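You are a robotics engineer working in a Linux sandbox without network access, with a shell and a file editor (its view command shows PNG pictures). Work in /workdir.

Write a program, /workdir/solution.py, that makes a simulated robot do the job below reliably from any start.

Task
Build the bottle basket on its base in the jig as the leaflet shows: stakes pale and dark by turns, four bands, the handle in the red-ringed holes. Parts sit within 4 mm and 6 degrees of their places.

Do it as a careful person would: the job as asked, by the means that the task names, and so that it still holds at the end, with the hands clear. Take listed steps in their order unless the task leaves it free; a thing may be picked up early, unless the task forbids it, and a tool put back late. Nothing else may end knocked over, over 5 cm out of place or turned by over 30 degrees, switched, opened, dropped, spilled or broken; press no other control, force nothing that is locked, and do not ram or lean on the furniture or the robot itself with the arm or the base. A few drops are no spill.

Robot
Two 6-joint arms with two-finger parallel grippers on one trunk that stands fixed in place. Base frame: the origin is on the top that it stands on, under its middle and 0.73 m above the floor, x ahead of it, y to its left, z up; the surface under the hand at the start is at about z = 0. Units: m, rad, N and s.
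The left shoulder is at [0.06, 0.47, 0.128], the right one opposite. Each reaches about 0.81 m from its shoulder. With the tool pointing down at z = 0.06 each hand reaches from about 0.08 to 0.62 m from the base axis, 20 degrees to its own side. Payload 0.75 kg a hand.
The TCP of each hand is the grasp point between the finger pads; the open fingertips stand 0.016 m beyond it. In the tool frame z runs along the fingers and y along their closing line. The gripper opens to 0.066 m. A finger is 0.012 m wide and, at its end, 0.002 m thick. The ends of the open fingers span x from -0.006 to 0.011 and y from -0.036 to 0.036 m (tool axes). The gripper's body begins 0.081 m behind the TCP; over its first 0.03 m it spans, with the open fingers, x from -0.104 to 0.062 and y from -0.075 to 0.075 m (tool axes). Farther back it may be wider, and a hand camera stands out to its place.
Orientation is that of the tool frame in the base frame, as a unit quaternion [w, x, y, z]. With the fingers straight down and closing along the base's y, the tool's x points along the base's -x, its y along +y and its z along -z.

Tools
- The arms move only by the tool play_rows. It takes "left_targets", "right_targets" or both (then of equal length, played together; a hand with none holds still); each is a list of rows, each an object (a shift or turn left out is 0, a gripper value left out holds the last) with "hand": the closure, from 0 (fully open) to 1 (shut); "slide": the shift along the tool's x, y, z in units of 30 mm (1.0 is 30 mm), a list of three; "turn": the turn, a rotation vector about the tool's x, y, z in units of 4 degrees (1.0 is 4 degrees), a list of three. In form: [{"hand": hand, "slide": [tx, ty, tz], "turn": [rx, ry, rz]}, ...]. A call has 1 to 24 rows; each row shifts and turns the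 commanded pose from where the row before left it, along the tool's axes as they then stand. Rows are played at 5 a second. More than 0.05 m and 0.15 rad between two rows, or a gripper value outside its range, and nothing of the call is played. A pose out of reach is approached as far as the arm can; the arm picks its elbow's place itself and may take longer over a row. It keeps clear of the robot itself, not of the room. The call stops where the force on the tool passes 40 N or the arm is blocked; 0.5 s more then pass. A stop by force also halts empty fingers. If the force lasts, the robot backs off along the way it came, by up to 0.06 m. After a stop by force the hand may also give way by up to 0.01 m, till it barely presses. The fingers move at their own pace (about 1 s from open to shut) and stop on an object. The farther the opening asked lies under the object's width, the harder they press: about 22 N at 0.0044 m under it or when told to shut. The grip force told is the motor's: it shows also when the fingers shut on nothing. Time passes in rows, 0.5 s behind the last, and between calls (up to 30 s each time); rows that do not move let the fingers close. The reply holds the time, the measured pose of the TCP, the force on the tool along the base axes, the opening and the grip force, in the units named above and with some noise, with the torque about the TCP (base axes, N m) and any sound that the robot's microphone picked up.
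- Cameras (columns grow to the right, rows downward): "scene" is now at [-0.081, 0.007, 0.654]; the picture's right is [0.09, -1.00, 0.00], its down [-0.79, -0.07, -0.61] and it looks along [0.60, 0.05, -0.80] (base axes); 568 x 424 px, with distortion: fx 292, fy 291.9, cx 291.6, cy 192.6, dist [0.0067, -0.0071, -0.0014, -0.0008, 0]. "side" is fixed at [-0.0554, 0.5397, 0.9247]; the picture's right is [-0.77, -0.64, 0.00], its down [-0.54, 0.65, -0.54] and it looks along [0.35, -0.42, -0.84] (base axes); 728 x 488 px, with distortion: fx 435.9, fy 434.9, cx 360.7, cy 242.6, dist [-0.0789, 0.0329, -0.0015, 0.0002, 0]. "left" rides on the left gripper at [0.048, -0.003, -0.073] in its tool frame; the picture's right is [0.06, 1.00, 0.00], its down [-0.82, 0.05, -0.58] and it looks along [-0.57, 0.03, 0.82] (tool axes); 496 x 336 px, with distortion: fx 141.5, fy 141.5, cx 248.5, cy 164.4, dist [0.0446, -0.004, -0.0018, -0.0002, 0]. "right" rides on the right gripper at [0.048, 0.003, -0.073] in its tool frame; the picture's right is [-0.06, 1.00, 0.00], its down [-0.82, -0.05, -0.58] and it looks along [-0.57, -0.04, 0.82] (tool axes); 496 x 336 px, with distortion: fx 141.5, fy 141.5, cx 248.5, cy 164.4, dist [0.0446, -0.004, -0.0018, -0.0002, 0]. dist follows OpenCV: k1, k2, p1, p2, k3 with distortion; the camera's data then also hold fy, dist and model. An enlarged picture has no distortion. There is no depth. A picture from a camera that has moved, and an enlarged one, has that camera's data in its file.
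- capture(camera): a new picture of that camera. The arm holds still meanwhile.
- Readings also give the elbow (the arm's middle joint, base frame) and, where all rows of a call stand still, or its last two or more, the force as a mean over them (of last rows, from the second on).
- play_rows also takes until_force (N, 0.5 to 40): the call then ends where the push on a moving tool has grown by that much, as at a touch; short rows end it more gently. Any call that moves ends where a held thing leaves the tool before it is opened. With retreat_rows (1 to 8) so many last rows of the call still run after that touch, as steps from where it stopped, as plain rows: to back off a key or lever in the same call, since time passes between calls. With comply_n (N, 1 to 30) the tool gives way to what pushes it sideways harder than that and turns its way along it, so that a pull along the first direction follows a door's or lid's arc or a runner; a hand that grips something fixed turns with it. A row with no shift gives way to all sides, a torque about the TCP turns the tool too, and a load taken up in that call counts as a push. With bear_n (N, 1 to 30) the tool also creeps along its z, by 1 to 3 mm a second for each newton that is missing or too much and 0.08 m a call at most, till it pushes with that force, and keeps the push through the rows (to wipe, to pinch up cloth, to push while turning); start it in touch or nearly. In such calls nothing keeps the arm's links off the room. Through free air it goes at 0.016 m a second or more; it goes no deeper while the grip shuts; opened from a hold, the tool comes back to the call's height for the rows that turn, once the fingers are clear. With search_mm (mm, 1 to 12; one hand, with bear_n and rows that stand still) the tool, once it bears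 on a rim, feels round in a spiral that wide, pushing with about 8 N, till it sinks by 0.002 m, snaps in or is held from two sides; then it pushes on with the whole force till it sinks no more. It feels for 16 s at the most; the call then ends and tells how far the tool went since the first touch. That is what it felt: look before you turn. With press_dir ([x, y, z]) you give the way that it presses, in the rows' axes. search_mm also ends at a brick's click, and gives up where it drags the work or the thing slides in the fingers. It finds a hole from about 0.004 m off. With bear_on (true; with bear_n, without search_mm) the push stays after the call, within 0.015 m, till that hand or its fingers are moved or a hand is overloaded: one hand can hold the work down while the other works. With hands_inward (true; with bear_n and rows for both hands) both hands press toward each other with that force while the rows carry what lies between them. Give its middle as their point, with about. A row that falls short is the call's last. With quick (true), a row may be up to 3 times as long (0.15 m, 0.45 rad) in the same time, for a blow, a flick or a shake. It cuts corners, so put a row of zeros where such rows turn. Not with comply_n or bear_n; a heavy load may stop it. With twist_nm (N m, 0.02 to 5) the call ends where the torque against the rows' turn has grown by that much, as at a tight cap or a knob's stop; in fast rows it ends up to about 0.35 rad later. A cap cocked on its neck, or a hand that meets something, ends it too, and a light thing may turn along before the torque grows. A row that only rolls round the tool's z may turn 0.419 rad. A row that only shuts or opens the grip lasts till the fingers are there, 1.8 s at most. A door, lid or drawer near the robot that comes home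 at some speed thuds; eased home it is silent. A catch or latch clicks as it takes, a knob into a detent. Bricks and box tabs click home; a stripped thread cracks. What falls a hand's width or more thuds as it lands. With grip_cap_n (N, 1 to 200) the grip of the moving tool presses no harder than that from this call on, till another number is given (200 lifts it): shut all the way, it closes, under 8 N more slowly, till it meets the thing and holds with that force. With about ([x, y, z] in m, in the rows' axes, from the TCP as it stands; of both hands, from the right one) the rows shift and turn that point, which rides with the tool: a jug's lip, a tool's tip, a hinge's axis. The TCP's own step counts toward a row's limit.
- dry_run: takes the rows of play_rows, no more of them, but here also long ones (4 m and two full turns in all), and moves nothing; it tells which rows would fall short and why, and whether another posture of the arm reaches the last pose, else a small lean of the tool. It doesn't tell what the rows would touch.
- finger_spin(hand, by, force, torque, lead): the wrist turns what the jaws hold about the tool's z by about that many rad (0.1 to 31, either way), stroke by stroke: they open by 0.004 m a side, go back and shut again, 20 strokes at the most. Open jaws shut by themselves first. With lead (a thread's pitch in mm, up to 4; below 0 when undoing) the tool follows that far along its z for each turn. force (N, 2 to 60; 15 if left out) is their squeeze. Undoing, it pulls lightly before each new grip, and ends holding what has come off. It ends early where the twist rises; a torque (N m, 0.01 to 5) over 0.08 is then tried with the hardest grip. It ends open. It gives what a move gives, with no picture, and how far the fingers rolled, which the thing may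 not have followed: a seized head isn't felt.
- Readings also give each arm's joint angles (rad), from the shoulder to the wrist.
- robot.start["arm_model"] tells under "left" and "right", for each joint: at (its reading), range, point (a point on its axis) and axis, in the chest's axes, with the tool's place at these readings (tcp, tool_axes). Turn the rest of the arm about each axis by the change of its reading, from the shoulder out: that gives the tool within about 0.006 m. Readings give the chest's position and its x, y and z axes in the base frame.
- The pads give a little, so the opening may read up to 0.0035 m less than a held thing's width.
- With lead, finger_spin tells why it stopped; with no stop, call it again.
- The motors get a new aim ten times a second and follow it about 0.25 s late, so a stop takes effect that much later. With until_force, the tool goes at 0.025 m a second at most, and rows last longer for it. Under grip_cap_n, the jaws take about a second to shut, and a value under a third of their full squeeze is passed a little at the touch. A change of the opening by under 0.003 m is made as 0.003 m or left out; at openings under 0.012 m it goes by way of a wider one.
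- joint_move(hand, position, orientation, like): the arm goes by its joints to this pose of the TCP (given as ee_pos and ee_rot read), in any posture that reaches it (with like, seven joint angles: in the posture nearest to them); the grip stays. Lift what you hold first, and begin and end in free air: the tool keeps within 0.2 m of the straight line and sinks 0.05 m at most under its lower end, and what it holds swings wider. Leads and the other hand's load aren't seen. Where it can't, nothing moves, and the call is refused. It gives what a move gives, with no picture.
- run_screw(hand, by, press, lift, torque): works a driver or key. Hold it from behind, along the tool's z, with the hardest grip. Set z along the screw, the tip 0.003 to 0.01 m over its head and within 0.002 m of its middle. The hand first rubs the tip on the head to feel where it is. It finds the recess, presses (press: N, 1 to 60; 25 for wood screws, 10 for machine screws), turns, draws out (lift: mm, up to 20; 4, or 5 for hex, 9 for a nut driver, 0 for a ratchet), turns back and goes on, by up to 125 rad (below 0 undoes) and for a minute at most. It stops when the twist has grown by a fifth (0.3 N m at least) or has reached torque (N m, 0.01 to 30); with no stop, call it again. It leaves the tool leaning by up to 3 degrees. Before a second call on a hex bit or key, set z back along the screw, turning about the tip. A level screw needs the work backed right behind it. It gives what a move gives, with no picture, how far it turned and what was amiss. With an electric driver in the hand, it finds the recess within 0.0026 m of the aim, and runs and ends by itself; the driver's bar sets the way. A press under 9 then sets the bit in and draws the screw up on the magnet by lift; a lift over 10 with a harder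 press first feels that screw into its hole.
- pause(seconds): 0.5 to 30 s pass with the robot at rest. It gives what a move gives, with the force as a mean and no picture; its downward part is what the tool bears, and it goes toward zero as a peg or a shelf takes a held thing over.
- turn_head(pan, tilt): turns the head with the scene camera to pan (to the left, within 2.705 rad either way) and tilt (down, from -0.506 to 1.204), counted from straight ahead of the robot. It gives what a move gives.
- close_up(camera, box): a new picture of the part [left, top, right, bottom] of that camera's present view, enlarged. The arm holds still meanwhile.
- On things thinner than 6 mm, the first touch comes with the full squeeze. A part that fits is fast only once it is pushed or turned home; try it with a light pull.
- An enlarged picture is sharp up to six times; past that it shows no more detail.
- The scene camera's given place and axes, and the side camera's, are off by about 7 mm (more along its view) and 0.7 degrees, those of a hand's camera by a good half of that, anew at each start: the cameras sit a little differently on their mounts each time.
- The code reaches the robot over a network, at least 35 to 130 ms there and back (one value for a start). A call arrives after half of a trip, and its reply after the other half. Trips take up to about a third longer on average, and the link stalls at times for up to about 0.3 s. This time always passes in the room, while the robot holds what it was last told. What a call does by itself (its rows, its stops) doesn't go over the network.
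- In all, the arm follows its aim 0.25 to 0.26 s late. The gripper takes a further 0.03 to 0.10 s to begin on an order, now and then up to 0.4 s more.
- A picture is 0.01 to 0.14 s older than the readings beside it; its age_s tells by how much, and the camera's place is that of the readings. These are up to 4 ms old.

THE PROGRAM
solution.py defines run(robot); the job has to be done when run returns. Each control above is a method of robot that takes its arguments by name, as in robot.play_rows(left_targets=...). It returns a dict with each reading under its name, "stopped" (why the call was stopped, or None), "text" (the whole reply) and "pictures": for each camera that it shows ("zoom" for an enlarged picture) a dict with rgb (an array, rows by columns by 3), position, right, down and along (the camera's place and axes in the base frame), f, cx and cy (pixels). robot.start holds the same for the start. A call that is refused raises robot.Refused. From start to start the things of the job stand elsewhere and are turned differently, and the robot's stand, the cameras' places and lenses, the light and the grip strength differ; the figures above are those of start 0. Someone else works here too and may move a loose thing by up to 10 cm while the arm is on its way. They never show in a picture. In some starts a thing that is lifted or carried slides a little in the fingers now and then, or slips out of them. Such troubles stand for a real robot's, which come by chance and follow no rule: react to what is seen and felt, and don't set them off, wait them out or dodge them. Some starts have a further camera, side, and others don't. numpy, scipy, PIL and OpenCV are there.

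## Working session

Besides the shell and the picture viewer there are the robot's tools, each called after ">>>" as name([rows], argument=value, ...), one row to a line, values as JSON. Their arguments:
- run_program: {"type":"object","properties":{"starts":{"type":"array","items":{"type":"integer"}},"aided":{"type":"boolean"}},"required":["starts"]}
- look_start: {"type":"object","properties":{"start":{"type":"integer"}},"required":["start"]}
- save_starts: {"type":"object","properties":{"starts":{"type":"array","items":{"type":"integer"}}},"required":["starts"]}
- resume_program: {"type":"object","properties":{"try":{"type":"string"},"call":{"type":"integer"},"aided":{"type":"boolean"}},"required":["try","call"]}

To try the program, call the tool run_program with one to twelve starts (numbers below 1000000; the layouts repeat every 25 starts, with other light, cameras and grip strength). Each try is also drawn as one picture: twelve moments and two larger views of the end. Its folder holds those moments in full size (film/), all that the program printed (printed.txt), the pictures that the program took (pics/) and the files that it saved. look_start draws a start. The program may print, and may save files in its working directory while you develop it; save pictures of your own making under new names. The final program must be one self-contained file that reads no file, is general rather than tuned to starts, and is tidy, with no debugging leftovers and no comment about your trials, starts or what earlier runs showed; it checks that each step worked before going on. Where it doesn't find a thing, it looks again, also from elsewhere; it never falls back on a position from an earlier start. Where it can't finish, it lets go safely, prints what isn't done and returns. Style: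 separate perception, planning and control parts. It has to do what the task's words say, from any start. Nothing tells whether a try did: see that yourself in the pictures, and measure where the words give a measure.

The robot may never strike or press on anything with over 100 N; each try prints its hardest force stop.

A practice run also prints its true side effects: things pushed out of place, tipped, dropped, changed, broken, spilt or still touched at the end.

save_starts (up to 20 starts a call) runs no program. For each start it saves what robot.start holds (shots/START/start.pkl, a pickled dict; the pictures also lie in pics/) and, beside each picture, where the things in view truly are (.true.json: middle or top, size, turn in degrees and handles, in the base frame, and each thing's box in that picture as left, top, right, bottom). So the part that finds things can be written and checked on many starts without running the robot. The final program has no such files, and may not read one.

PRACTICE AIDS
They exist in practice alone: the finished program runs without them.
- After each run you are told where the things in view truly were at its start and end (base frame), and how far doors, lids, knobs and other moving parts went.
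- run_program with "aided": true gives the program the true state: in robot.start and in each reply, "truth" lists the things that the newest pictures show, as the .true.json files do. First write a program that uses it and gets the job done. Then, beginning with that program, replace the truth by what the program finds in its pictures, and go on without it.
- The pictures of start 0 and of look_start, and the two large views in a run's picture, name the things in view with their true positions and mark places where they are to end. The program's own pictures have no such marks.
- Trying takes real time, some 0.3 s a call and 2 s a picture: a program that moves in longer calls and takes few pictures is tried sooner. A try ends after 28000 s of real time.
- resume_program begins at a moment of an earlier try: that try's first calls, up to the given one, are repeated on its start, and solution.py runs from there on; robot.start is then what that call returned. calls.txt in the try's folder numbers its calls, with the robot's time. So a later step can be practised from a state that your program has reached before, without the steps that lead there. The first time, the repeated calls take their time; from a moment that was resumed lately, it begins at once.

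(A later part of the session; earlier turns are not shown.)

```bash
cd /workdir && cat src/50_control.py && cat src/40_planning.py
```

```text
# ======================================================================================
# Control
# ======================================================================================

class Trouble(Exception):
    """A step of the job could not be done."""


class Link:
    """The robot and its newest readings."""

    def __init__(self, robot):
        self.robot = robot
        self.readings = robot.start

    def call(self, tool, **arguments):
        try:
            reply = getattr(self.robot, tool)(**arguments)
        except self.robot.Refused as refusal:
            raise Trouble(f"{tool} was refused ({refusal})") from refusal
        if "left_ee_pos" in reply:
            self.readings = reply
        return reply

    def capture(self, camera):
        return View(self.call("capture", camera=camera)["pictures"][camera])

    def close_up(self, camera, box):
        return View(self.call("close_up", camera=camera, box=box)["pictures"]["zoom"])


@dataclass
class Load:
    """A part in the fingers."""
    name: str
    outline: np.ndarray         # points of it, in its own frame
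    width: float                # where it is pinched
    origin: np.ndarray          # its frame where it was taken
    depth: float = 0.0          # how deep it stood in a holder there
    returned: Callable = None   # notes that it is back there
    held: np.ndarray = None     # its frame in the tool frame


class Arm:
    """Moves one arm to true poses, making up for its joints' friction and sag."""

    LAG = np.array([0.002, 0.009, 0.005, 0.002, 0.002, 0.005])      # behind the aim, after a move
    LEARNING = np.array([0.7, 0.5, 0.5, 0.25, 0.3, 0.25])           # share of an error that is made up for
    SWING = 0.002               # outward, of a load on its way down, as the wrist moves ahead of the elbow

    def __init__(self, link, side):
        self.link, self.side = link, side
        start = link.readings
        chest = pose(start["chest position"], np.array(start["chest axes"]).T)
        self.kinematics = Kinematics(start["arm_model"][side], chest)
        self.lens = View(start["pictures"][side])
        self.model = ArmModel(self.kinematics, inverse(self.read_pose()) @ self.lens.given)
        self.reach = Reach(self.model)
        self.joints = self.read_joints()
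        self.aim = self.joints.copy()
        self.sag = np.array([0.0, 0.004, 0.0, 0.0, 0.003, 0.0])
        self.trend = np.zeros(6)
        self.sightings = 0                      # how many holes its model has learnt from
        self.load = None

    def reading(self, name):
        return self.link.readings[f"{self.side}_{name}"]

    def read_pose(self):
        w, x, y, z = self.reading("ee_rot")
        return pose(self.reading("ee_pos"), Rotation.from_quat([x, y, z, w]).as_matrix())

    def read_joints(self):
        """The joint readings, sharpened by the finer reading of the tool's position."""
        joints = np.array(self.reading("joint angles"))[Kinematics.JOINTS]
        jacobian, tool = self.kinematics.jacobian(joints)
        read = self.read_pose()
        error = np.r_[read[:3, 3] - tool[:3, 3], turn_vector(read[:3, :3] @ tool[:3, :3].T)]
        weight = np.r_[[7.0] * 3, [0.7] * 3]
        rows = weight[:, None] * jacobian
        return joints + np.linalg.solve(rows.T @ rows + np.eye(6), rows.T @ (weight * error))

    @property
    def pose(self):
        return self.model.tool(self.joints)

    @property
    def opening(self):
        return self.reading("opening")

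    @property
    def shape(self):
        """Points of the gripper and its load, in the tool frame."""
        hand = gripper_surface(self.opening)
        return hand if self.load is None else np.vstack([hand, apply(self.load.held, self.load.outline)])

    @property
    def carried(self):
        """The frame of its load."""
        return self.pose @ self.load.held

    def placing(self, frame):
        """The tool pose that has the load at this frame."""
        return frame @ inverse(self.load.held)

    def play(self, aims):
        """Plays rows through these joint aims. Returns why the robot stopped, if it did."""
        frames = [self.kinematics.forward(aim) for aim in [self.aim, *aims]]
        rows = []
        for before, after in zip(frames, frames[1:]):
            step = inverse(before) @ after
            pieces = int(max(np.linalg.norm(step[:3, 3]) / 0.048, np.linalg.norm(turn_vector(step)) / 0.145)) + 1
            for piece in range(pieces):
                step = inverse(blend(before, after, piece / pieces)) @ blend(before, after, (piece + 1) / pieces)
                rows.append({"slide": (step[:3, 3] / 0.03).tolist(),
                             "turn": (np.degrees(turn_vector(step)) / 4).tolist()})
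        for first in range(0, len(rows), 24):
            reply = self.link.call("play_rows", **{f"{self.side}_targets": rows[first:first + 24]})
            self.joints = self.read_joints()
            if reply["stopped"]:
                note("STOPPED", ncall(), reply["stopped"])  # dev
                self.aim = self.joints.copy()
                self.check_load()
                return reply["stopped"]
            if "out of reach" in reply["text"]:
                self.aim_here()
                return "out of reach"
        self.aim = np.array(aims[-1])
        self.check_load()
        return None

    def aim_here(self):
        """Sets the commanded pose to the present one."""
        self.aim = self.joints.copy()
        self.link.call("joint_move", hand=self.side, position=self.reading("ee_pos"),
                       orientation=self.reading("ee_rot"), like=self.reading("joint angles"))
        self.joints = self.read_joints()

    def drive(self, postures, learning=0.25):
        """Goes through these postures in free air and learns from where the joints come to rest."""
        aims, before = [], self.joints
        for posture in postures:
            self.trend = np.clip(self.trend + (posture - before) / (0.7 * self.LAG + 0.002), -1, 1)
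            aims.append(posture - self.sag + self.trend * self.LAG)
            before = posture
        stopped = self.play(aims)
        if stopped:
            raise Trouble(f"the {self.side} arm was stopped: {stopped}")
        self.sag = np.clip(self.sag + learning * (self.joints - postures[-1]), -0.03, 0.03)

    def travel(self, target, pillars):
        """Goes to a pose by a route that keeps the hand and its load clear of the pillars."""
        goal = None if target is None else self.reach.posture(target)
        if goal is None:
            raise Trouble(f"a place is beyond the {self.side} arm's reach")
        route = self.reach.route(self.joints, goal, self.shape, pillars)
        if route is None:
            raise Trouble(f"the {self.side} arm's way is blocked")
        self.drive(route)

    def rise(self, by, step=0.02):
        """Goes up as straight as the arm's reach allows."""
        if self.reach.reaches(self.pose, (by,)):
            self.move(shifted(self.pose, by * UP), step)
        else:
            self.drive(self.reach.between(self.joints, self.reach.raised(self.joints, by), step))

    def move(self, target, step=0.02):
        """Goes to a pose in a straight line."""
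        if target is None:
            raise Trouble(f"a place is beyond the {self.side} arm's reach")
        self.drive(self.line_to(target, step))

    def line_to(self, target, step):
        start, postures = self.pose, [self.joints]
        change = inverse(start) @ target
        count = int(max(np.linalg.norm(change[:3, 3]), np.linalg.norm(turn_vector(change)) / 4) / step) + 1
        for k in range(count):
            postures.append(self.model.joints_for(blend(start, target, (k + 1) / count), postures[-1]))
            if postures[-1] is None:
                raise Trouble(f"a way leaves the {self.side} arm's reach")
        return postures[1:]

    def descend(self, target, heights, free=True):
        """Steps down to these heights over a pose. On such stairs the joints slide evenly.

        Where something may be in the way, the errors are not made up for, so that the push stays light.
        """
        for height in heights:
            self.drive(self.line_to(shifted(target, height * UP), 0.003), self.LEARNING if free else 0.0)

    def line_up(self, target, points, tolerance, tries=10):
        """Comes down to a pose, again and again till these points of the tool are over their places."""
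        for attempt in range(tries):
            self.move(shifted(target, 0.016 * UP))
            self.descend(target, (0.012, 0.008, 0.004, 0.0))
            aside = level(apply(self.pose, points) - apply(target, points))
            if np.linalg.norm(aside, axis=-1).max() < tolerance * (1 + attempt / tries):
                return

    def pass_edge(self, target, points, tolerance=0.001):
        """Takes points of the load down past an edge, with which they are level at the target pose.

        Tells whether the hand could go on.
        """
        outward = heading(self.reach.facing(target[:3, 3]))
        aim = shifted(target, -self.SWING * outward)
        self.line_up(shifted(aim, 0.005 * UP), points, tolerance)
        note("lu", ncall(), mm(((apply(self.pose, points) - apply(target, points)) @ self.carried[:3, :3])), end=" ")  # dev
        for height, least in ((-0.0045, -0.0035), (-0.009, 0.002), (-0.013, 0.004)):
            self.descend(aim, (height,), free=False)
            note(mm(((apply(self.pose, points) - apply(target, points)) @ self.carried[:3, :3])), end=" ")  # dev
            reached = apply(self.pose, points) - apply(target, points)
            depth = (-reached @ UP - 2 * np.maximum(reached @ outward, 0)).min()    # a blocked hand veers outward
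            if not least < depth < 0.006:
                break
        return depth > 0.004

    def feel_down(self):
        """Lowers the hand till it meets something."""
        rows = [{"slide": (self.read_pose()[:3, :3].T @ -UP / 3).tolist()}] * 24
        self.link.call("play_rows", until_force=8, **{f"{self.side}_targets": rows})
        self.joints = self.read_joints()
        self.aim_here()

    def grip(self, opening):
        self.load = None
        rows = [{"hand": float(np.clip(1 - opening / FULL_OPENING, 0, 1))}]
        self.link.call("play_rows", **{f"{self.side}_targets": rows})
        self.joints = self.read_joints()

    def holds(self, width):
        """Whether the shut fingers stand as they do on a thing this thick. Their pads give a little."""
        return max(width - 0.0028, 0.0007) < self.opening < width + 0.0025

    def pinch(self, load, hold):
        """Comes down on a part and grips it. If it is not felt, opens and goes up again."""
        tool, opening = load.origin @ hold, self.opening
        self.move(shifted(tool, 0.03 * UP))
        self.descend(tool, (0.022, 0.015, 0.009, 0.004, 0.0))
        self.grip(0.0)
        note("op", self.opening * 1e3, end=" ")  # dev
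        if not self.holds(load.width):
            self.grip(opening)
            self.rise(0.036)
            return False
        self.load, load.held = load, inverse(self.pose) @ load.origin
        load.held[1, 3] -= apply(load.held, hold[:3, 3])[1]         # the fingers centre it
        return True

    def recentre(self, pinched):
        """Learns where the middle of the fingers' gap is from this point of the measured load."""
        aside = 0.5 * apply(self.load.held, pinched) * (0, 1, 0)
        self.model.middle += aside
        self.load.held = pose(-aside) @ self.load.held

    def check_load(self):
        if self.load is not None and not self.holds(self.load.width):
            name, self.load = self.load.name, None
            raise Trouble(f"the {name} has slipped from the fingers")

    def look(self, points, margin=0.0):
        """An enlarged picture of these points from the hand's camera, once the arm has settled."""
        self.link.call("pause", seconds=0.5)
        self.joints = self.read_joints()
        frame = self.pose @ self.model.seat()
        return self.link.close_up(self.side, self.lens.placed(frame).box_around(points, margin)).placed(frame)


class Head:
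    """The head camera, with the correction of its mounting error."""

    def __init__(self, link):
        self.link = link
        self.correction = np.eye(4)
        self.lens = View(link.readings["pictures"]["scene"])
        self.target = None

    def corrected(self, view):
        return view.placed(view.given @ self.correction)

    def survey(self):
        self.lens = self.link.capture("scene")
        return self.corrected(self.lens)

    def look(self, points, margin=0.0):
        return self.corrected(self.link.close_up("scene", self.corrected(self.lens).box_around(points, margin)))

    def face(self, point):
        if np.array_equal(point, self.target):
            return
        ahead = point - self.lens.eye
        tilt = np.arctan2(-ahead[2], np.linalg.norm(ahead[:2]))
        self.link.call("turn_head", pan=bearing(ahead), tilt=float(np.clip(tilt, 0.0, 1.2)))
        self.target = point
        self.survey()


# ======================================================================================
# Planning
# ======================================================================================

FINGER_END = 0.016              # beyond the TCP
FULL_OPENING = 0.066
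WRIST_REACH = 0.598             # from the shoulder
ELBOW_RADIUS = 0.063


def box_surface(low, high, spacing):
    ticks = [np.linspace(a, b, int(np.ceil((b - a) / spacing)) + 1) for a, b in zip(low, high)]
    points = np.stack(np.meshgrid(*ticks, indexing="ij"), axis=-1).reshape(-1, 3)
    return points[(np.isclose(points, low) | np.isclose(points, high)).any(1)]


def finger_surface():
    """Points on the finger that lies towards +y, with the gripper shut."""
    rings = []
    for back in np.arange(0, 0.081, 0.004):
        half_width = 0.007 + 0.32 * min(back, 0.07)
        z = FINGER_END - back
        rings.append(box_surface((-half_width, 0.04 * back, z),
                                 (half_width, min(0.002 + 0.38 * back, 0.023), z + 1e-4), 0.005)[::2])
    return np.vstack(rings)


FINGER = finger_surface()
GRIPPER_BODY = np.vstack([
    box_surface((-0.036, -0.078, -0.112), (0.032, 0.078, -0.072), 0.01),        # rail
    box_surface((-0.036, -0.032, -0.210), (0.032, 0.032, -0.112), 0.012),       # motor
    box_surface((0.020, -0.011, -0.092), (0.064, 0.011, -0.070), 0.008),        # camera
    box_surface((-0.125, -0.030, -0.150), (-0.036, 0.030, -0.095), 0.015)])     # bracket


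def gripper_surface(opening):
    finger = FINGER + (0, opening / 2, 0)
    return np.vstack([finger, finger * (1, -1, 1), GRIPPER_BODY])


def pillar(centre, radius, top):
    """An obstacle: an upright cylinder that stands on the table."""
    return (centre[0], centre[1], radius, top)


def clearance(points, pillars):
    """The least gap between points and pillars."""
    pillars = np.reshape(pillars, (-1, 4))
    aside = np.linalg.norm(points[:, None, :2] - pillars[:, :2], axis=-1) - pillars[:, 2]
    return float(np.maximum(aside, points[:, 2:] - pillars[:, 3]).min(initial=1.0))


def sight_gap(eye, target, pillars):
    """How far beside an upright target the other rods appear, at the target's distance."""
    pillars = np.reshape(pillars, (-1, 4))
    ahead = level(target - eye)
    others = level(pillars[pillars[:, 2] <= STAKE_RADIUS, :3] - eye)
    depth = others @ unit(ahead) / np.linalg.norm(ahead)
    beside = np.abs(others @ np.cross(UP, unit(ahead)))
    gaps = (beside - STAKE_RADIUS) / np.maximum(depth, 1e-3) - STAKE_RADIUS
    return float(gaps[(depth > 0.15) & (depth < 1.7)].min(initial=1.0))


class Scene:
    """What is known of the things on the table."""

    def __init__(self, shoulders):
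        self.shoulders = shoulders
        self.table = None           # its least and greatest coordinates
        self.base = None
        self.racks = {}             # by shade: the places of the holes
        self.racked = {}            # by shade: which of them still hold a stake
        self.block = None           # the places of the handle's feet in its block
        self.handle = None          # its frame, unless a hand holds it
        self.stakes = set()         # the holes of the base that are filled
        self.loose_bands = []       # colour and middle of each band on the table
        self.layers = 0             # how many bands are on the basket

    def stake_pillars(self):
        return [pillar(self.base.holes[index], STAKE_RADIUS, STAKE_TOP) for index in self.stakes]

    def pillars(self):
        found = [pillar((0, 0), 0.052, 0.07), pillar((-0.01, 0), 0.04, 1.0)]        # the head's post
        for shoulder in self.shoulders:
            found += [pillar(shoulder, 0.118, 0.03), pillar(shoulder, 0.075, 0.2)]
        if self.base is None:
            return found
        found += [pillar(self.base.centre, JIG_RADIUS, BASE_TOP), *self.stake_pillars(),
                  pillar(self.base.centre, BAND_OUTSIDE, BASE_TOP + self.layers * BAND_HEIGHT)]
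        for shade, places in self.racks.items():
            found += [pillar(place, 0.022, RACK_TOP) for place in places]
            found += [pillar(places[k], STAKE_RADIUS, RACK_FLOOR + STAKE_LENGTH) for k in self.racked[shade]]
        if self.block is not None:
            found += [pillar(place, 0.024, BLOCK_TOP) for place in np.linspace(*self.block, 5)]
        if self.handle is not None:
            found += [pillar(p, 0.006, p[2] + 0.008) for p in apply(self.handle, arch(0, 180, 15))]
        return found + [pillar(middle, BAND_OUTSIDE, BAND_HEIGHT) for _, middle in self.loose_bands]


class Reach:
    """The postures that an arm may use."""

    def __init__(self, model):
        self.model = model
        self.kinematics = model.kinematics
        self.shoulder = model.kinematics.shoulder
        self.elbow_room = 0.035     # how far the elbow may stand out sideways beyond the shoulder

    def keep_within(self, table):
        """Lets the elbow use the room up to the table's side, where a wall may stand."""
        side = max(corner[1] * np.sign(self.shoulder[1]) for corner in table)
        self.elbow_room = max(self.elbow_room, side - abs(self.shoulder[1]) - ELBOW_RADIUS)

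    def facing(self, point):
        return bearing(point - self.shoulder)

    def allows(self, joints, spare=False):
        """Whether a posture may be used. One that is only planned so far must have room to spare."""
        points, _, _ = self.kinematics.skeleton(joints)
        low, high = self.kinematics.limits.T
        elbow, wrist = (points[[2, 4], 1] - self.shoulder[1]) * np.sign(self.shoulder[1])
        angles = np.r_[joints - low, high - joints, joints[4] - 0.15, 1.6 - abs(joints[3])]
        lengths = (max(self.elbow_room, wrist) - elbow, WRIST_REACH - np.linalg.norm(points[4] - self.shoulder))
        return bool(angles.min() > (0.1 if spare else 0.02) and min(lengths) > (0.012 if spare else 0.0))

    def posture(self, target, spare=False):
        """The joint angles, with the elbow up and the wrist bent down, for a tool pose, or None."""
        wrist = apply(target, (0, 0, -0.2))
        if np.linalg.norm(wrist - self.shoulder) > WRIST_REACH + 0.01:
            return None
        seed = np.array([0.0, 0.1, 1.4, 0.0, 1.2, 0.0])
        tool = self.kinematics.forward(seed)
        seed[0] = wrapped(self.facing(wrist) - self.facing(tool[:3, 3])) * self.kinematics.axes[0, 2]
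        tool = self.kinematics.forward(seed)
        across = tool[:3, :3].T @ target[:3, 1]
        seed[5] = np.arctan2(-across[0], across[1])
        joints = self.model.joints_for(target, seed)
        return joints if joints is not None and self.allows(joints, spare) else None

    def reaches(self, target, lifts=(0.0,), spare=True):
        return all(self.posture(shifted(target, lift * UP), spare) is not None for lift in lifts)

    def raised(self, joints, rise):
        """A posture with the tool higher: straight up if that is possible, else by the shoulder."""
        straight = self.model.joints_for(shifted(self.model.tool(joints), rise * UP), joints)
        if straight is not None and self.allows(straight):
            return straight
        swung = joints + np.eye(6)[1] * rise / self.kinematics.jacobian(joints)[0][2, 1]
        return swung if self.allows(swung) else joints

    def between(self, start, goal, step=0.035):
        """Postures on the joints' shortest way, with the tool about a step apart."""
        change = inverse(self.model.tool(start)) @ self.model.tool(goal)
        count = int(max(np.linalg.norm(change[:3, 3]), np.linalg.norm(turn_vector(change)) / 4) / step) + 1
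        return list(np.linspace(start, goal, count + 1)[1:])

    def route(self, start, goal, shape, pillars):
        """Postures to the goal, high enough that points of the tool keep clear of the pillars."""
        def gap(postures):
            return min(clearance(apply(self.model.tool(joints), shape), pillars) for joints in postures)

        needed = min(0.02, gap([start, goal]) - 0.002)
        routes = [self.between(start, goal)]
        for rise in (0.03, 0.06, 0.1, 0.15):
            if gap(routes[-1]) >= needed:
                return routes[-1]
            corners = [start, self.raised(start, rise), self.raised(goal, rise), goal]
            routes.append([joints for leg in zip(corners, corners[1:]) for joints in self.between(*leg)])
        best = max(routes, key=gap)
        return best if gap(best) > min(needed, 0.004) else None


SWIVELS = np.radians([0, 8, -8, 16, -16, 24, -24, 32, -32, 40, -40])
SURVEY_VIEWS = [                # swivel, lean, aim ahead (degrees), aim aside, height of the camera
    (0, 35, 5, 0.0, 0.31), (30, 30, 5, 0.3, 0.29), (-30, 30, 5, -0.3, 0.29),
    (0, 15, 15, 0.0, 0.27), (45, 20, 10, -0.3, 0.25), (-45, 20, 10, 0.3, 0.25),
    (0, 45, -2, 0.0, 0.24), (20, 40, 0, -0.4, 0.24), (-20, 40, 0, 0.4, 0.24),
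    (-55, 12, 20, 0.4, 0.27), (55, 12, 20, -0.4, 0.27)]


def parking_pose(reach):
    azimuth = -0.17 * np.sign(reach.shoulder[1])
    return pose(at_height(reach.shoulder + 0.35 * heading(azimuth), 0.31), leaning(azimuth, 0.4))


def viewing_pose(reach, point, view, pillars):
    """A free tool pose from which the hand's camera sees a point much as described, or None."""
    swivel, lean, ahead, aside, height = view
    for more in range(0, 25, 5):
        axes = leaning(reach.facing(point) + np.radians(swivel), np.radians(lean + more))
        ray = axes @ (-np.tan(np.radians(ahead - more / 2)), aside, 1.0)
        eye = point + ray * (height - point[2]) / ray[2]
        target = pose(eye - axes @ reach.model.camera_seat[:3, 3], axes)
        if clearance(apply(target, gripper_surface(FULL_OPENING)), pillars) > 0.03 and reach.reaches(target):
            return target
    return None


def rod_hold(lean, height, azimuth=0.0):
    """The tool's pose, in a part's frame, when it pinches the part's upright rod at a height."""
    axes = leaning(azimuth, lean)
    return pose(height * UP - 0.006 * axes[:, 2], axes)


def stake_stance(reach, top, hold, opening, pillars, lift, sighted=False, spare=True):
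    """The best way to turn the frame of a stake with its top here, and a score; or None."""
    best = None
    for swivel in SWIVELS:
        frame = pose(top, turn((reach.facing(top) + swivel) * UP))
        tool = frame @ hold
        gap = clearance(apply(tool, gripper_surface(opening)), pillars)
        sight = sight_gap(apply(tool, reach.model.seat()[:3, 3]), top, pillars) if sighted else 0.0
        score = 2 * min(gap, 0.006) + 0.5 * min(sight, 0.008) - 0.003 * abs(swivel)
        if (best is None or score > best[0]) and reach.reaches(tool, (0, lift), spare):
            best = (score, frame)
    return best


def stance_at_hole(reach, hole, hold, pillars, spare=True):
    return stake_stance(reach, at_height(hole, STAKE_TOP + 0.005), hold, 0.014, pillars, 0.025, spare=spare)


def plan_stake(reach, top, hole, pillars):
    """A hold that suits both the rack and the hole, and the stake's frame at the rack; or None.

    The less the hand leans, the better its camera sees the stake's tip.
    """
    plans = []
    for lean in np.radians([25, 28, 31, 34, 37, 40]):
        hold = rod_hold(lean, -0.010)
        pick = stake_stance(reach, top, hold, 0.020, pillars, 0.04, sighted=True)
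        place = stance_at_hole(reach, hole, hold, pillars)
        if pick and place:
            plans.append((pick[0] + place[0] - 0.008 * lean, hold, pick[1]))
    return max(plans, key=lambda plan: plan[0])[1:] if plans else None


def carrying_pose(reach, frame, held, height):
    """The tool pose that has a stake's tip at a height, leant if it must be; or None."""
    tip = pose(at_height(apply(frame, TIP), height), frame[:3, :3])
    for lean in np.radians([*range(0, 41, 5), -5, -10, -15]):
        tool = tip @ pose(rotation=turn([0, -lean, 0])) @ pose(-TIP) @ inverse(held)
        if reach.reaches(tool):
            return tool
    return None


@dataclass
class BandPlan:
    hold: np.ndarray            # the tool's pose in the band's frame
    pinch: np.ndarray           # the pinched point of the wall
    pick: np.ndarray            # the band's frame where it is taken
    place: np.ndarray           # and as low round the stakes as the fingers can go


def band_place(reach, scene, side, lean):
    """The hold, the pinch and the lowest frame of a band, with the fingers at a red hole; or None."""
    pinch = np.array([0, -side * BAND_RADIUS, 0.019])
    axes = leaning(0, lean)
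    hold = pose(pinch - (FINGER_END - 0.006) * axes[:, 2], axes)
    fingers, stakes = apply(hold, gripper_surface(0.009)), scene.stake_pillars()
    heights = np.arange(BASE_TOP + scene.layers * BAND_HEIGHT + 0.002, STAKE_TOP - 0.015, 0.002)
    for z, hole, shift in itertools.product(heights, HANDLE_HOLES, (0.0, 0.04, 0.08, 0.12)):
        yaw = bearing(scene.base.holes[hole] - scene.base.centre) + side * (np.pi / 2 + shift)
        frame = pose(at_height(scene.base.centre, z), turn(yaw * UP))
        if np.cos(yaw - reach.facing(scene.base.centre)) > 0 and clearance(apply(frame, fingers), stakes) > 0.001 \
                and reach.reaches(frame @ hold, (STAKE_TOP + 0.03 - z, 0)):
            return hold, pinch, frame
    return None


def plan_band(reach, scene, lying):
    """How this arm can take a band that lies so and put it round the stakes, or None."""
    pillars, facing = scene.pillars(), reach.facing(lying[:3, 3])
    inward = -np.sign(reach.shoulder[1])
    for side, lean in itertools.product((inward, -inward), np.radians([6, 12, 18, 24, 30])):
        placing = band_place(reach, scene, side, lean)
        if placing is None:
            continue
        hold, pinch, place = placing
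        picks = []
        for swivel in np.radians(np.arange(-110, 111, 10)):
            frame = lying @ pose(rotation=turn((facing + swivel - bearing(lying[:3, 0])) * UP))
            tool = frame @ hold
            gap = clearance(apply(tool, gripper_surface(0.03)), pillars)
            room = np.linalg.norm(level(tool[:3, 3] - reach.shoulder))
            picks.append((3 * min(gap, 0.025) + min(room, 0.3) - 0.02 * abs(swivel), gap, frame))
        for _, gap, frame in sorted(picks, key=lambda pick: -pick[0]):
            if gap > 0.001 and reach.reaches(frame @ hold, (0, 0.06, STAKE_TOP + 0.025 - frame[2, 3])):
                return BandPlan(hold, pinch, frame, place)
    return None


def plan_nudge(reach, point, direction, pillars):
    """A pose of the open hand from which one closing finger sweeps up to a point; or None."""
    for lean, sign in itertools.product(np.radians([0, 8, 16, 24, 32]), (1, -1)):
        azimuth = bearing(direction) + sign * np.pi / 2
        axes = leaning(azimuth, lean)
        tool = pose(point + 0.021 * direction - (FINGER_END - 0.003) * axes[:, 2], axes)
        if np.cos(azimuth - reach.facing(point)) > -0.2 \
                and clearance(apply(tool, gripper_surface(FULL_OPENING)), pillars) > 0.004 \
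                and reach.reaches(tool, (0, STAKE_TOP + 0.025 - point[2])):
            return tool
    return None


def plan_handle(reach, scene, standing):
    """A hold on the standing handle's first leg, and the handle's frame in the basket; or None."""
    plans = []
    for hole, lean, azimuth in itertools.product(HANDLE_HOLES, (28, 33, 38, 43), (-45, -35, -25, 25, 35, 45)):
        foot = scene.base.holes[hole]
        seat = pose(at_height(foot, HOLE_FLOOR + LEG_LENGTH), turn(bearing(scene.base.centre - foot) * UP))
        hold = rod_hold(np.radians(lean), 0.002, np.radians(azimuth))
        swivels = [wrapped(bearing(frame[:3, 0]) + np.radians(azimuth) - reach.facing(frame[:3, 3]))
                   for frame in (seat, standing)]
        cost = abs(np.degrees(swivels[0])) + 0.3 * abs(np.degrees(swivels[1])) + 2 * lean + abs(abs(azimuth) - 35)
        plans.append((cost, hold, seat))
    for _, hold, seat in sorted(plans, key=lambda plan: plan[0]):
        if reach.reaches(seat @ hold, (STAKE_LENGTH + 0.012, 0)) and reach.reaches(standing @ hold, (0, 0.14)):
            return hold, seat
    return None


def plan_crown_hold(reach, seat):
    """A pose in which the fingers close across the top of the seated handle, or None."""
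    for lean, half_turn in itertools.product(np.radians([0, 10, 20, 30, 40]), (0, np.pi)):
        axes = leaning(bearing(seat[:3, 0]) + half_turn, lean)
        tool = pose(apply(seat, CROWN) - 0.008 * axes[:, 2], axes)
        if np.cos(bearing(-axes[:, 0]) - reach.facing(tool[:3, 3])) > -0.2 and reach.reaches(tool, (0, 0.04)):
            return tool
    return None
```

```bash
cd /workdir && sed -n 318,385p src/60_job.py; cat src/32_perception_rods.py; cat ed.py nt.sh d.sh
```

```text
        axes = stance[1][:3, :3]
        middle = pose(scene.base.centre, axes)
        self.shop.travel(arm, carrying_pose(arm.reach, middle, load.held, STAKE_TOP + 0.019))
        for offset in search_offsets(0.0009):
            spots = (carrying_pose(arm.reach, middle, load.held, z) for z in (0.05, 0.075, 0.045, 0.062, 0.055))
            self.shop.measure_load(arm, self.measure_held, spots, [TOP, TIP])
            arm.recentre(-0.010 * UP)
            target = arm.placing(pose(at_height(hole + offset @ axes.T, BASE_TOP) - TIP, axes))
            if arm.pass_edge(target, apply(load.held, TIP)) and self.has_entered(arm):
                arm.grip(0.014)
                arm.move(shifted(arm.pose, 0.03 * UP), 0.01)
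                return
            arm.descend(shifted(target, -0.007 * axes[:, 0]), (-0.0045,), free=False)  # turns it back
            note("back", mm((apply(arm.carried, TIP) - at_height(hole, BASE_TOP)) @ axes), "MISS\n    ", end="")  # dev
            arm.move(shifted(arm.pose, 0.025 * UP), 0.01)
        raise Trouble("a stake does not go into its hole")

    def find_tops(self, view):
        """The tops of the stakes that show in the head's view of the base, by hole."""
        base = self.scene.base
        wood = np.median(view.colours(circle(base.centre + (0.015, 0, 0), 0.02)[None])[0], axis=0)
        tops = {}
        for shade, indices in STAKE_HOLES.items():
            for index in self.scene.stakes.intersection(indices):
                top, score = find_stake_top(view, base.holes[index], shade, wood)
                if score > CLEAR:
                    tops[index] = top
                else:  # dev
                    note("UNSEEN", index, score)  # dev
        note("\ntops", *["%d%s" % (k, mm((t - base.holes[k])[:2])) for k, t in tops.items() if np.linalg.norm((t - base.holes[k])[:2]) > 0.002])  # dev
        return tops

    def check(self):
        """Marks those holes as empty that are seen to be so. The hands look too, if a top is missing."""
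        scene, view = self.scene, self.shop.look_at_basket()

        def empty(view, indices):
            return {k for k in indices if locate_hole(view, scene.base.holes[k], 0.003) is not None}

        scene.stakes -= empty(view, scene.stakes)
        doubtful = scene.stakes - set(self.find_tops(view))
        for arm, wanted in itertools.product(self.shop.arms, SURVEY_VIEWS[1:3]):
            target = viewing_pose(arm.reach, scene.base.centre, wanted, scene.pillars())
            if doubtful & scene.stakes and target is not None:
                self.shop.travel(arm, target)
                scene.stakes -= empty(arm.look(scene.base.outline), doubtful)

    def gather(self):
        """Tips those stakes inward whose tops would stand in a band's way."""
        centre = self.scene.base.centre
        for _ in range(3):
            outward = [level(top - centre) for top in self.find_tops(self.shop.look_at_basket()).values()]
            outward = [unit(v) for v in outward if np.linalg.norm(v) > HOLE_CIRCLE + 0.0018]
            if not outward:
                return
            for direction in outward:
                point = centre + (HOLE_CIRCLE + STAKE_RADIUS - 0.0015) * direction
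                self.shop.nudge(at_height(point, STAKE_TOP - 0.012), -direction)


class BandWork:
    """Lays the bands round the stakes."""

    OUTLINE = np.vstack([band_wall(24, 0.0), band_wall(24, BAND_HEIGHT)])
    SEEN = 0.4                  # the least score of a band that is believed

    def __init__(self, shop, stakes):
        self.shop, self.scene, self.stakes = shop, shop.scene, stakes


# ======================================================================================
# Perception: rods (stakes and the handle's legs)
# ======================================================================================

CLEAR = 0.3                     # the least score of an edge that is believed


@dataclass
class Sighting:
    """A point of a part, given in the part's frame, was seen to lie on a plane."""
    point: np.ndarray
    through: np.ndarray
    normal: np.ndarray
    noise: float


def fit_part(guess, spread, pivot, sightings):
    """The pose near the guess that best explains the sightings, and the misfit in sigmas.

    The spread tells how far the part may be shifted and turned about the pivot, in its own frame.
    """
    def frame(x):
        return guess @ pose(pivot) @ small_pose(x) @ pose(-pivot)

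    def errors(x):
        moved = frame(x)
        return np.r_[x / spread, [(apply(moved, s.point) - s.through) @ s.normal / s.noise for s in sightings]]

    fit = least_squares(errors, np.zeros(6), x_scale=0.001)
    return frame(fit.x), float(np.linalg.norm(fit.fun))


def slopes(view, grid, axis, step):
    """The change of log colour per millimetre along one axis of a grid of points."""
    image = np.log(view.colours(grid) + 12)
    return ndimage.gaussian_filter1d(image, 0.00025 / step, axis=axis, order=1) * 0.001 / step


def edge_score(slope):
    """From 0 for no edge towards 1 for a strong one."""
    strength = np.linalg.norm(slope, axis=-1)
    return strength / (strength + 0.2)


def ticks_within(reach, step):
    return np.arange(-round(reach / step), round(reach / step) + 1) * step


def sight_rod(view, frame, line, slack, step=0.0001):
    """Traces a rod along points of its axis, whose two ends may each be off by their slack.

    Returns the sightings of these ends and how clearly both flanks showed, from 0 to 1.
    """
    points = apply(frame, line)
    across = unit(np.cross(np.gradient(points, axis=0), points - view.eye))
    shown = view.shows(points, margin=3)
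    if shown.mean() < 0.35:
        return [], 0.0
    shares = np.linspace(0, 1, len(line))[shown]
    offsets = ticks_within(max(slack) + STAKE_RADIUS + 0.001, step)
    strip = points[shown, None] + offsets[:, None] * across[shown, None]
    edges = edge_score(slopes(view, strip, 1, step))
    width = round(STAKE_RADIUS / step)
    one, other = np.roll(edges, width, axis=1), np.roll(edges, -width, axis=1)
    flanks = (one + other + 2 * np.minimum(one, other)) / 4 - 0.5 * edges - 0.5 * greenness(view.colours(strip))
    first, last = np.meshgrid(*[ticks_within(s, step) for s in slack], indexing="ij")
    columns = np.round((first[..., None] + shares * (last - first)[..., None] - offsets[0]) / step)
    score = flanks[np.arange(len(shares)), columns.astype(int)].mean(-1)
    best = np.unravel_index(score.argmax(), score.shape)
    seen = points + np.linspace(first[best], last[best], len(line))[:, None] * across
    normals = unit(np.cross(np.gradient(seen, axis=0), seen - view.eye))
    return [Sighting(line[k], view.eye, normals[k], 0.0002) for k in (0, -1)], float(score[best])


def end_outline(sine):
    """Points and normals round a rod's tapered end, whose axis meets the view at this sine."""
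    cosine = np.sqrt(max(1 - sine * sine, 0.01))
    angles = np.linspace(-np.pi / 2, np.pi / 2, 61)
    normals = np.stack([np.cos(angles), np.sin(angles)], axis=1)
    ellipse = unit(normals * (cosine, 1)) * (cosine, 1)
    rings = np.array([(STAKE_RADIUS - TAPER_WIDTH) * ellipse, STAKE_RADIUS * ellipse - (TAPER_LENGTH * sine, 0)])
    points = rings[(rings * normals).sum(-1).argmax(0), np.arange(len(angles))]
    points = np.vstack([points[0] - (0.002, 0), points, points[-1] - (0.002, 0)])
    lengths = np.r_[0, np.cumsum(np.linalg.norm(np.diff(points, axis=0), axis=1) + 1e-9)]
    stations = np.linspace(0, lengths[-1], 33)
    points = np.stack([np.interp(stations, lengths, column) for column in points.T], axis=1)
    return points, unit(np.gradient(points, axis=0))[:, ::-1] * (1, -1)


def sight_end(view, frame, end, outward, slack, step=0.0001):
    """Finds a rod's end, which may be off by its slack along and across the rod.

    Returns its sightings and how clearly it showed.
    """
    centre, axis = apply(frame, end), frame[:3, :3] @ outward
    ray = unit(centre - view.eye)
    across = unit(np.cross(axis, ray))
    along = np.cross(ray, across)
    lengths, widths = ticks_within(slack[0] + 0.012, step), ticks_within(slack[1] + STAKE_RADIUS + 0.001, step)
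    grid = centre + lengths[:, None, None] * along + widths[:, None] * across
    lengthwise, crosswise = slopes(view, grid, 0, step), slopes(view, grid, 1, step)
    shifts = np.array(list(itertools.product(*[ticks_within(s, step) for s in slack])))

    colours = view.colours(grid)
    tint, shade = redness(colours), np.log(colours + 12)

    def cells(points):
        found = np.round((shifts[:, None] + points - (lengths[0], widths[0])) / step).astype(int)
        return found[..., 0], found[..., 1]

    def edges_at(points, normals):
        where = cells(points)
        return edge_score(lengthwise[where] * normals[:, :1] + crosswise[where] * normals[:, 1:])

    inside = np.stack([np.arange(-0.011, -0.004, 0.0003), np.zeros(24)], axis=1)
    taper = np.array(list(itertools.product(np.linspace(-0.003, 0, 5), (-0.001, 0, 0.001))))
    contrast = np.linalg.norm(shade[cells(taper - (0.001, 0))].mean(1) - shade[cells(taper + (0.006, 0))].mean(1), axis=1)
    score = edges_at(*end_outline(axis @ along)).mean(1) - 2 * np.maximum(0.24 - contrast, 0) \
        - 0.5 * edges_at(inside, np.tile([1.0, 0.0], (len(inside), 1))).max(1) \
        - np.clip(np.abs(tint[cells(taper)] - tint[cells(inside[:8])].mean(1, keepdims=True)) - 0.08, 0, 0.3).mean(1) \
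        - 0.04 * (shifts[:, 0] / slack[0]) ** 2
    places = centre + shifts @ np.array([along, across])
    score[~view.shows(places + 0.002 * along)] = 0.0
    seen = unit(places[score.argmax()] - view.eye)
    return [Sighting(end, view.eye, unit(np.cross(seen, way)), 0.0003) for way in (along, across)], float(score.max())


@dataclass
class Rod:
    """A stretch of a part's rod that a picture may show."""
    line: np.ndarray
    slack: tuple

    def sight(self, view, frame):
        return sight_rod(view, frame, self.line, self.slack)


@dataclass
class End:
    """An end of a part's rod that a picture may show."""
    point: np.ndarray
    outward: np.ndarray
    slack: tuple

    def sight(self, view, frame):
        return sight_end(view, frame, self.point, self.outward, self.slack)


@dataclass
class Measurement:
    frame: np.ndarray
    scores: np.ndarray          # how clearly each feature showed
    misfit: float               # in sigmas

    def shows(self, features=slice(None)):
        return bool((self.scores[features] > CLEAR).all() and self.misfit < 7)


def measure_part(guess, spread, looks, pivot=np.zeros(3)):
    """Fits a part to its features, one after the other. Each look is (view, features, noise gain)."""
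    frame, misfit, sightings, scores = guess, 0.0, [], []
    for view, features, gain in looks:
        for feature in features:
            seen, score = feature.sight(view, frame)
            scores.append(score)
            if score > CLEAR:
                sightings += [Sighting(s.point, s.through, s.normal, gain * s.noise) for s in seen]
                frame, misfit = fit_part(guess, np.asarray(spread), pivot, sightings)
    return Measurement(frame, np.array(scores), misfit)


# A stake's frame lies in its top. The handle's lies in the top of one leg, with x towards the other.
TOP = np.zeros(3)
TIP = -STAKE_LENGTH * UP
CROWN = np.array([HOLE_CIRCLE, 0, HOLE_CIRCLE])
HANDLE_TIPS = np.array([(0, 0, -LEG_LENGTH), (HANDLE_SPAN, 0, -LEG_LENGTH)])


def shaft(upper, lower, x=0.0):
    """Points of a stake's or leg's axis between two depths below its top."""
    return np.linspace((x, 0, -upper), (x, 0, -lower), 40)


def arch(first, last, count=30):
    """Points of the handle's arch between two angles, in degrees."""
    angles = np.radians(np.linspace(first, last, count))
    return HOLE_CIRCLE * np.stack([1 - np.cos(angles), np.zeros(count), np.sin(angles)], axis=1)


def standing_handle(foot, other_foot):
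    """The frame of the handle in its block."""
    return pose(at_height(foot, RACK_FLOOR + LEG_LENGTH), turn(bearing(other_foot - foot) * UP))


SHADES = {
    "dark": lambda colours: -np.log(colours.sum(-1) + 30),
    "pale": lambda colours: 3 * np.log(colours[..., 0] + 30) - 2 * np.log(colours[..., 2] + 30),
    "handle": redness,
}
UPRIGHT_HEIGHTS = {             # from and to which height a rod shows, and where it must not
    "dark": (0.032, 0.128, (0.006, 0.016, 0.139, 0.148)),
    "pale": (0.050, 0.128, (0.139, 0.148)),
    "handle": (0.040, 0.130, (0.015, 0.026)),
}
UPRIGHT_PATTERNS = {
    "dark": np.array([(x, y, 0) for x in (-0.5, 0.5) for y in (-1, 0, 1)]) * (*RACK_PITCH, 0),
    "pale": np.array([(x, y, 0) for x in (-0.5, 0.5) for y in (-1.5, -0.5, 0.5, 1.5)]) * (*RACK_PITCH, 0),
    "handle": np.array([(0, -HOLE_CIRCLE, 0), (0, HOLE_CIRCLE, 0)]),
}


def ridge_score(view, points, along, shade):
    """From 0 to 1, how much these points look like the middle of a rod that runs along these ways."""
    aside = 1.8 * STAKE_RADIUS * unit(np.cross(along, points - view.eye))
    middle, left, right = (SHADES[shade](view.colours(points + k * aside)) for k in (0, -1, 1))
    return np.clip((middle - np.maximum(left, right)) / 0.25, 0, 1) * view.shows(points)


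def search_held_handle(views, guess, closing):
    """The handle's frame, roughly. It may have slid in the fingers and turned about their closing line."""
    line = np.vstack([arch(60, 180, 16), shaft(0.005, 0.13, HANDLE_SPAN)[::2]])
    tries = np.array(list(itertools.product(ticks_within(0.4, 0.015), ticks_within(0.3, 0.025),
                                            ticks_within(0.015, 0.003))))
    tilts = Rotation.from_rotvec(np.outer(tries[:, 0], closing @ guess[:3, :3]))
    turns = (tilts * Rotation.from_rotvec(np.outer(tries[:, 1], UP))).as_matrix()
    points = apply(guess, (line + tries[:, 2, None, None] * UP) @ turns.transpose(0, 2, 1))
    score = sum(ridge_score(view, points, np.gradient(points, axis=1), "handle").mean(1) for view in views)
    best = (score - 0.1 * np.linalg.norm(tries / np.abs(tries).max(0), axis=1)).argmax()
    return guess @ pose(rotation=turns[best]) @ pose(tries[best, 2] * UP)


def upright_score(view, grid, shade, heights):
    """For each place of a level grid, how much it looks as if a rod of this shade stood there."""
    return sum(ridge_score(view, at_height(grid, z), UP, shade) for z in heights) / len(heights)


def upright_map(view, grid, shade):
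    """For each place of a level grid, how much it looks like the foot of a rod in a wooden holder."""
    step = grid[1, 0, 0] - grid[0, 0, 0]
    low, high, beyond = UPRIGHT_HEIGHTS[shade]
    score = upright_score(view, grid, shade, np.linspace(low, high, 9)) \
        - 0.4 * upright_score(view, grid, shade, beyond)
    on_wood = redness(view.colours(at_height(grid, RACK_TOP))) > np.median(redness(view.colours(grid))) + 0.2
    score += 0.3 * mean_around(on_wood, 0, 0.012 / step)
    return ndimage.uniform_filter(ndimage.maximum_filter(score, size=2 if step > 0.002 else 3), size=3)


def match_uprights(view, shade, feet, reach, step, angles):
    """Rods that stand like these feet, shifted by up to the reach and turned by one of the angles.

    Returns their feet and a score.
    """
    centre = level(feet.mean(0))
    pattern = level(feet) - centre
    grid = level_grid(centre, reach + np.linalg.norm(pattern, axis=1).max(), step)
    score, within = upright_map(view, grid, shade), np.abs(grid - centre).max(-1) <= reach
    best = (-np.inf, None)
    for angle in angles:
        offsets = pattern @ turn(angle * UP).T
        total = within * sum(ndimage.shift(score, -np.round(offset[:2] / step), order=0) for offset in offsets)
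        peak = np.unravel_index(total.argmax(), total.shape)
        if total[peak] > best[0]:
            best = (total[peak], grid[peak] + offsets)
    return best[1], best[0] / len(pattern)


def find_uprights(view, shade, centre, reach, step):
    """The feet of the stakes in a full rack, or of the handle in its block, and a score."""
    return match_uprights(view, shade, centre + UPRIGHT_PATTERNS[shade], reach, step,
                          np.radians(np.arange(-90, 90, 3)))


def find_stake_top(view, hole, shade, wood, step=0.00015):
    """Where the top of a stake is that stands loosely in this hole, and how clearly it showed."""
    centre = at_height(hole, STAKE_TOP)
    ray = unit(centre - view.eye)
    across = unit(np.cross(UP, ray))
    along = np.cross(ray, across)
    lengths, widths = ticks_within(0.028, step), ticks_within(0.014, step)
    grid = centre + lengths[:, None, None] * along + widths[:, None] * across
    lengthwise, crosswise = slopes(view, grid, 0, step), slopes(view, grid, 1, step)
    colours = view.colours(grid)
    brightness = np.log((colours[..., 1] + 10) / (wood[1] + 10)) * (1 if shade == "pale" else -1)
    likeness = np.clip(brightness / 0.2, -1, 1) - 2 * greenness(colours)
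    leans = level_grid((0, 0, 0), 0.009, 0.0003).reshape(-1, 3)
    leans = leans[np.linalg.norm(leans, axis=1) < 0.009]

    def cells(points):
        shares = 1 + points[:, 0] / (UP @ along) / STAKE_LENGTH
        rows = points[:, 0] + np.outer(leans @ along, shares) - lengths[0]
        columns = points[:, 1] + np.outer(leans @ across, shares) - widths[0]
        return np.round(rows / step).astype(int), np.round(columns / step).astype(int)

    def edges_at(points, normals):
        where = cells(points)
        return edge_score(lengthwise[where] * normals[:, :1] + crosswise[where] * normals[:, 1:]).mean(1)

    shaft = np.linspace(-0.010, -0.004, 8)
    flanks = np.array([(a, side * STAKE_RADIUS) for a in shaft for side in (-1, 1)])
    inside = np.array([(a, side * 0.002) for a in (*shaft, -0.003, -0.002) for side in (-1, 0, 1)])
    score = 0.6 * edges_at(*end_outline(UP @ along)) \
        + 0.4 * edges_at(flanks, np.tile([0.0, 1.0], (len(flanks), 1))) \
        - 0.3 * edges_at(inside[:-6], np.tile([1.0, 0.0], (len(inside) - 6, 1))) \
        + 0.3 * (likeness[cells(inside)].mean(1) - 1)
    return centre + leans[score.argmax()], float(score.max())
def sub(f,a,b,n=1):
    f=f if '/' in f or f.endswith('.py') else __import__('glob').glob('/workdir/src/%s*'%f)[0]
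    s=open(f).read(); assert s.count(a)>=1,(f,a); open(f,'w').write(s.replace(a,b) if n==0 else s.replace(a,b,n))
def between(f,a,b,new):
    f=f if '/' in f or f.endswith('.py') else __import__('glob').glob('/workdir/src/%s*'%f)[0]
    s=open(f).read(); i=s.index(a); j=s.index(b,i+1) if b else len(s); open(f,'w').write(s[:i]+new+s[j:])
# sh nt.sh run from count width
sed -E -e 's/racked \[[^]]*\] \[[^]]*\] [0-9.]* op [0-9.]* //' -e 's/\([0-9]+ [0-9.]+\) //g' -e 's/held \[[-0-9.]+ [-0-9.]+ [-0-9.]+ ([-0-9.]+ [-0-9.]+ [-0-9.]+)\] \[[-0-9.]+ [-0-9.]+ [-0-9.]+\] [0-9.]+ /h[\1] /g' -e 's/AGAIN //g' -e 's/ \[0\.[0-9]+\]//' runs/$1/notes.txt | grep -A${3:-30} -m1 "$2" | cut -c1-${4:-230}
# sh d.sh [run call]
cat src/[1-6]*.py dev_rec.py > solution.py
if [ -n "$1" ]; then echo "RESUME = ('$1', $2)" >> solution.py; else echo "RESUME = None" >> solution.py; fi
python3 -m pyflakes solution.py 2>/dev/null | head; python3 -c "import ast;ast.parse(open('solution.py').read())"
```

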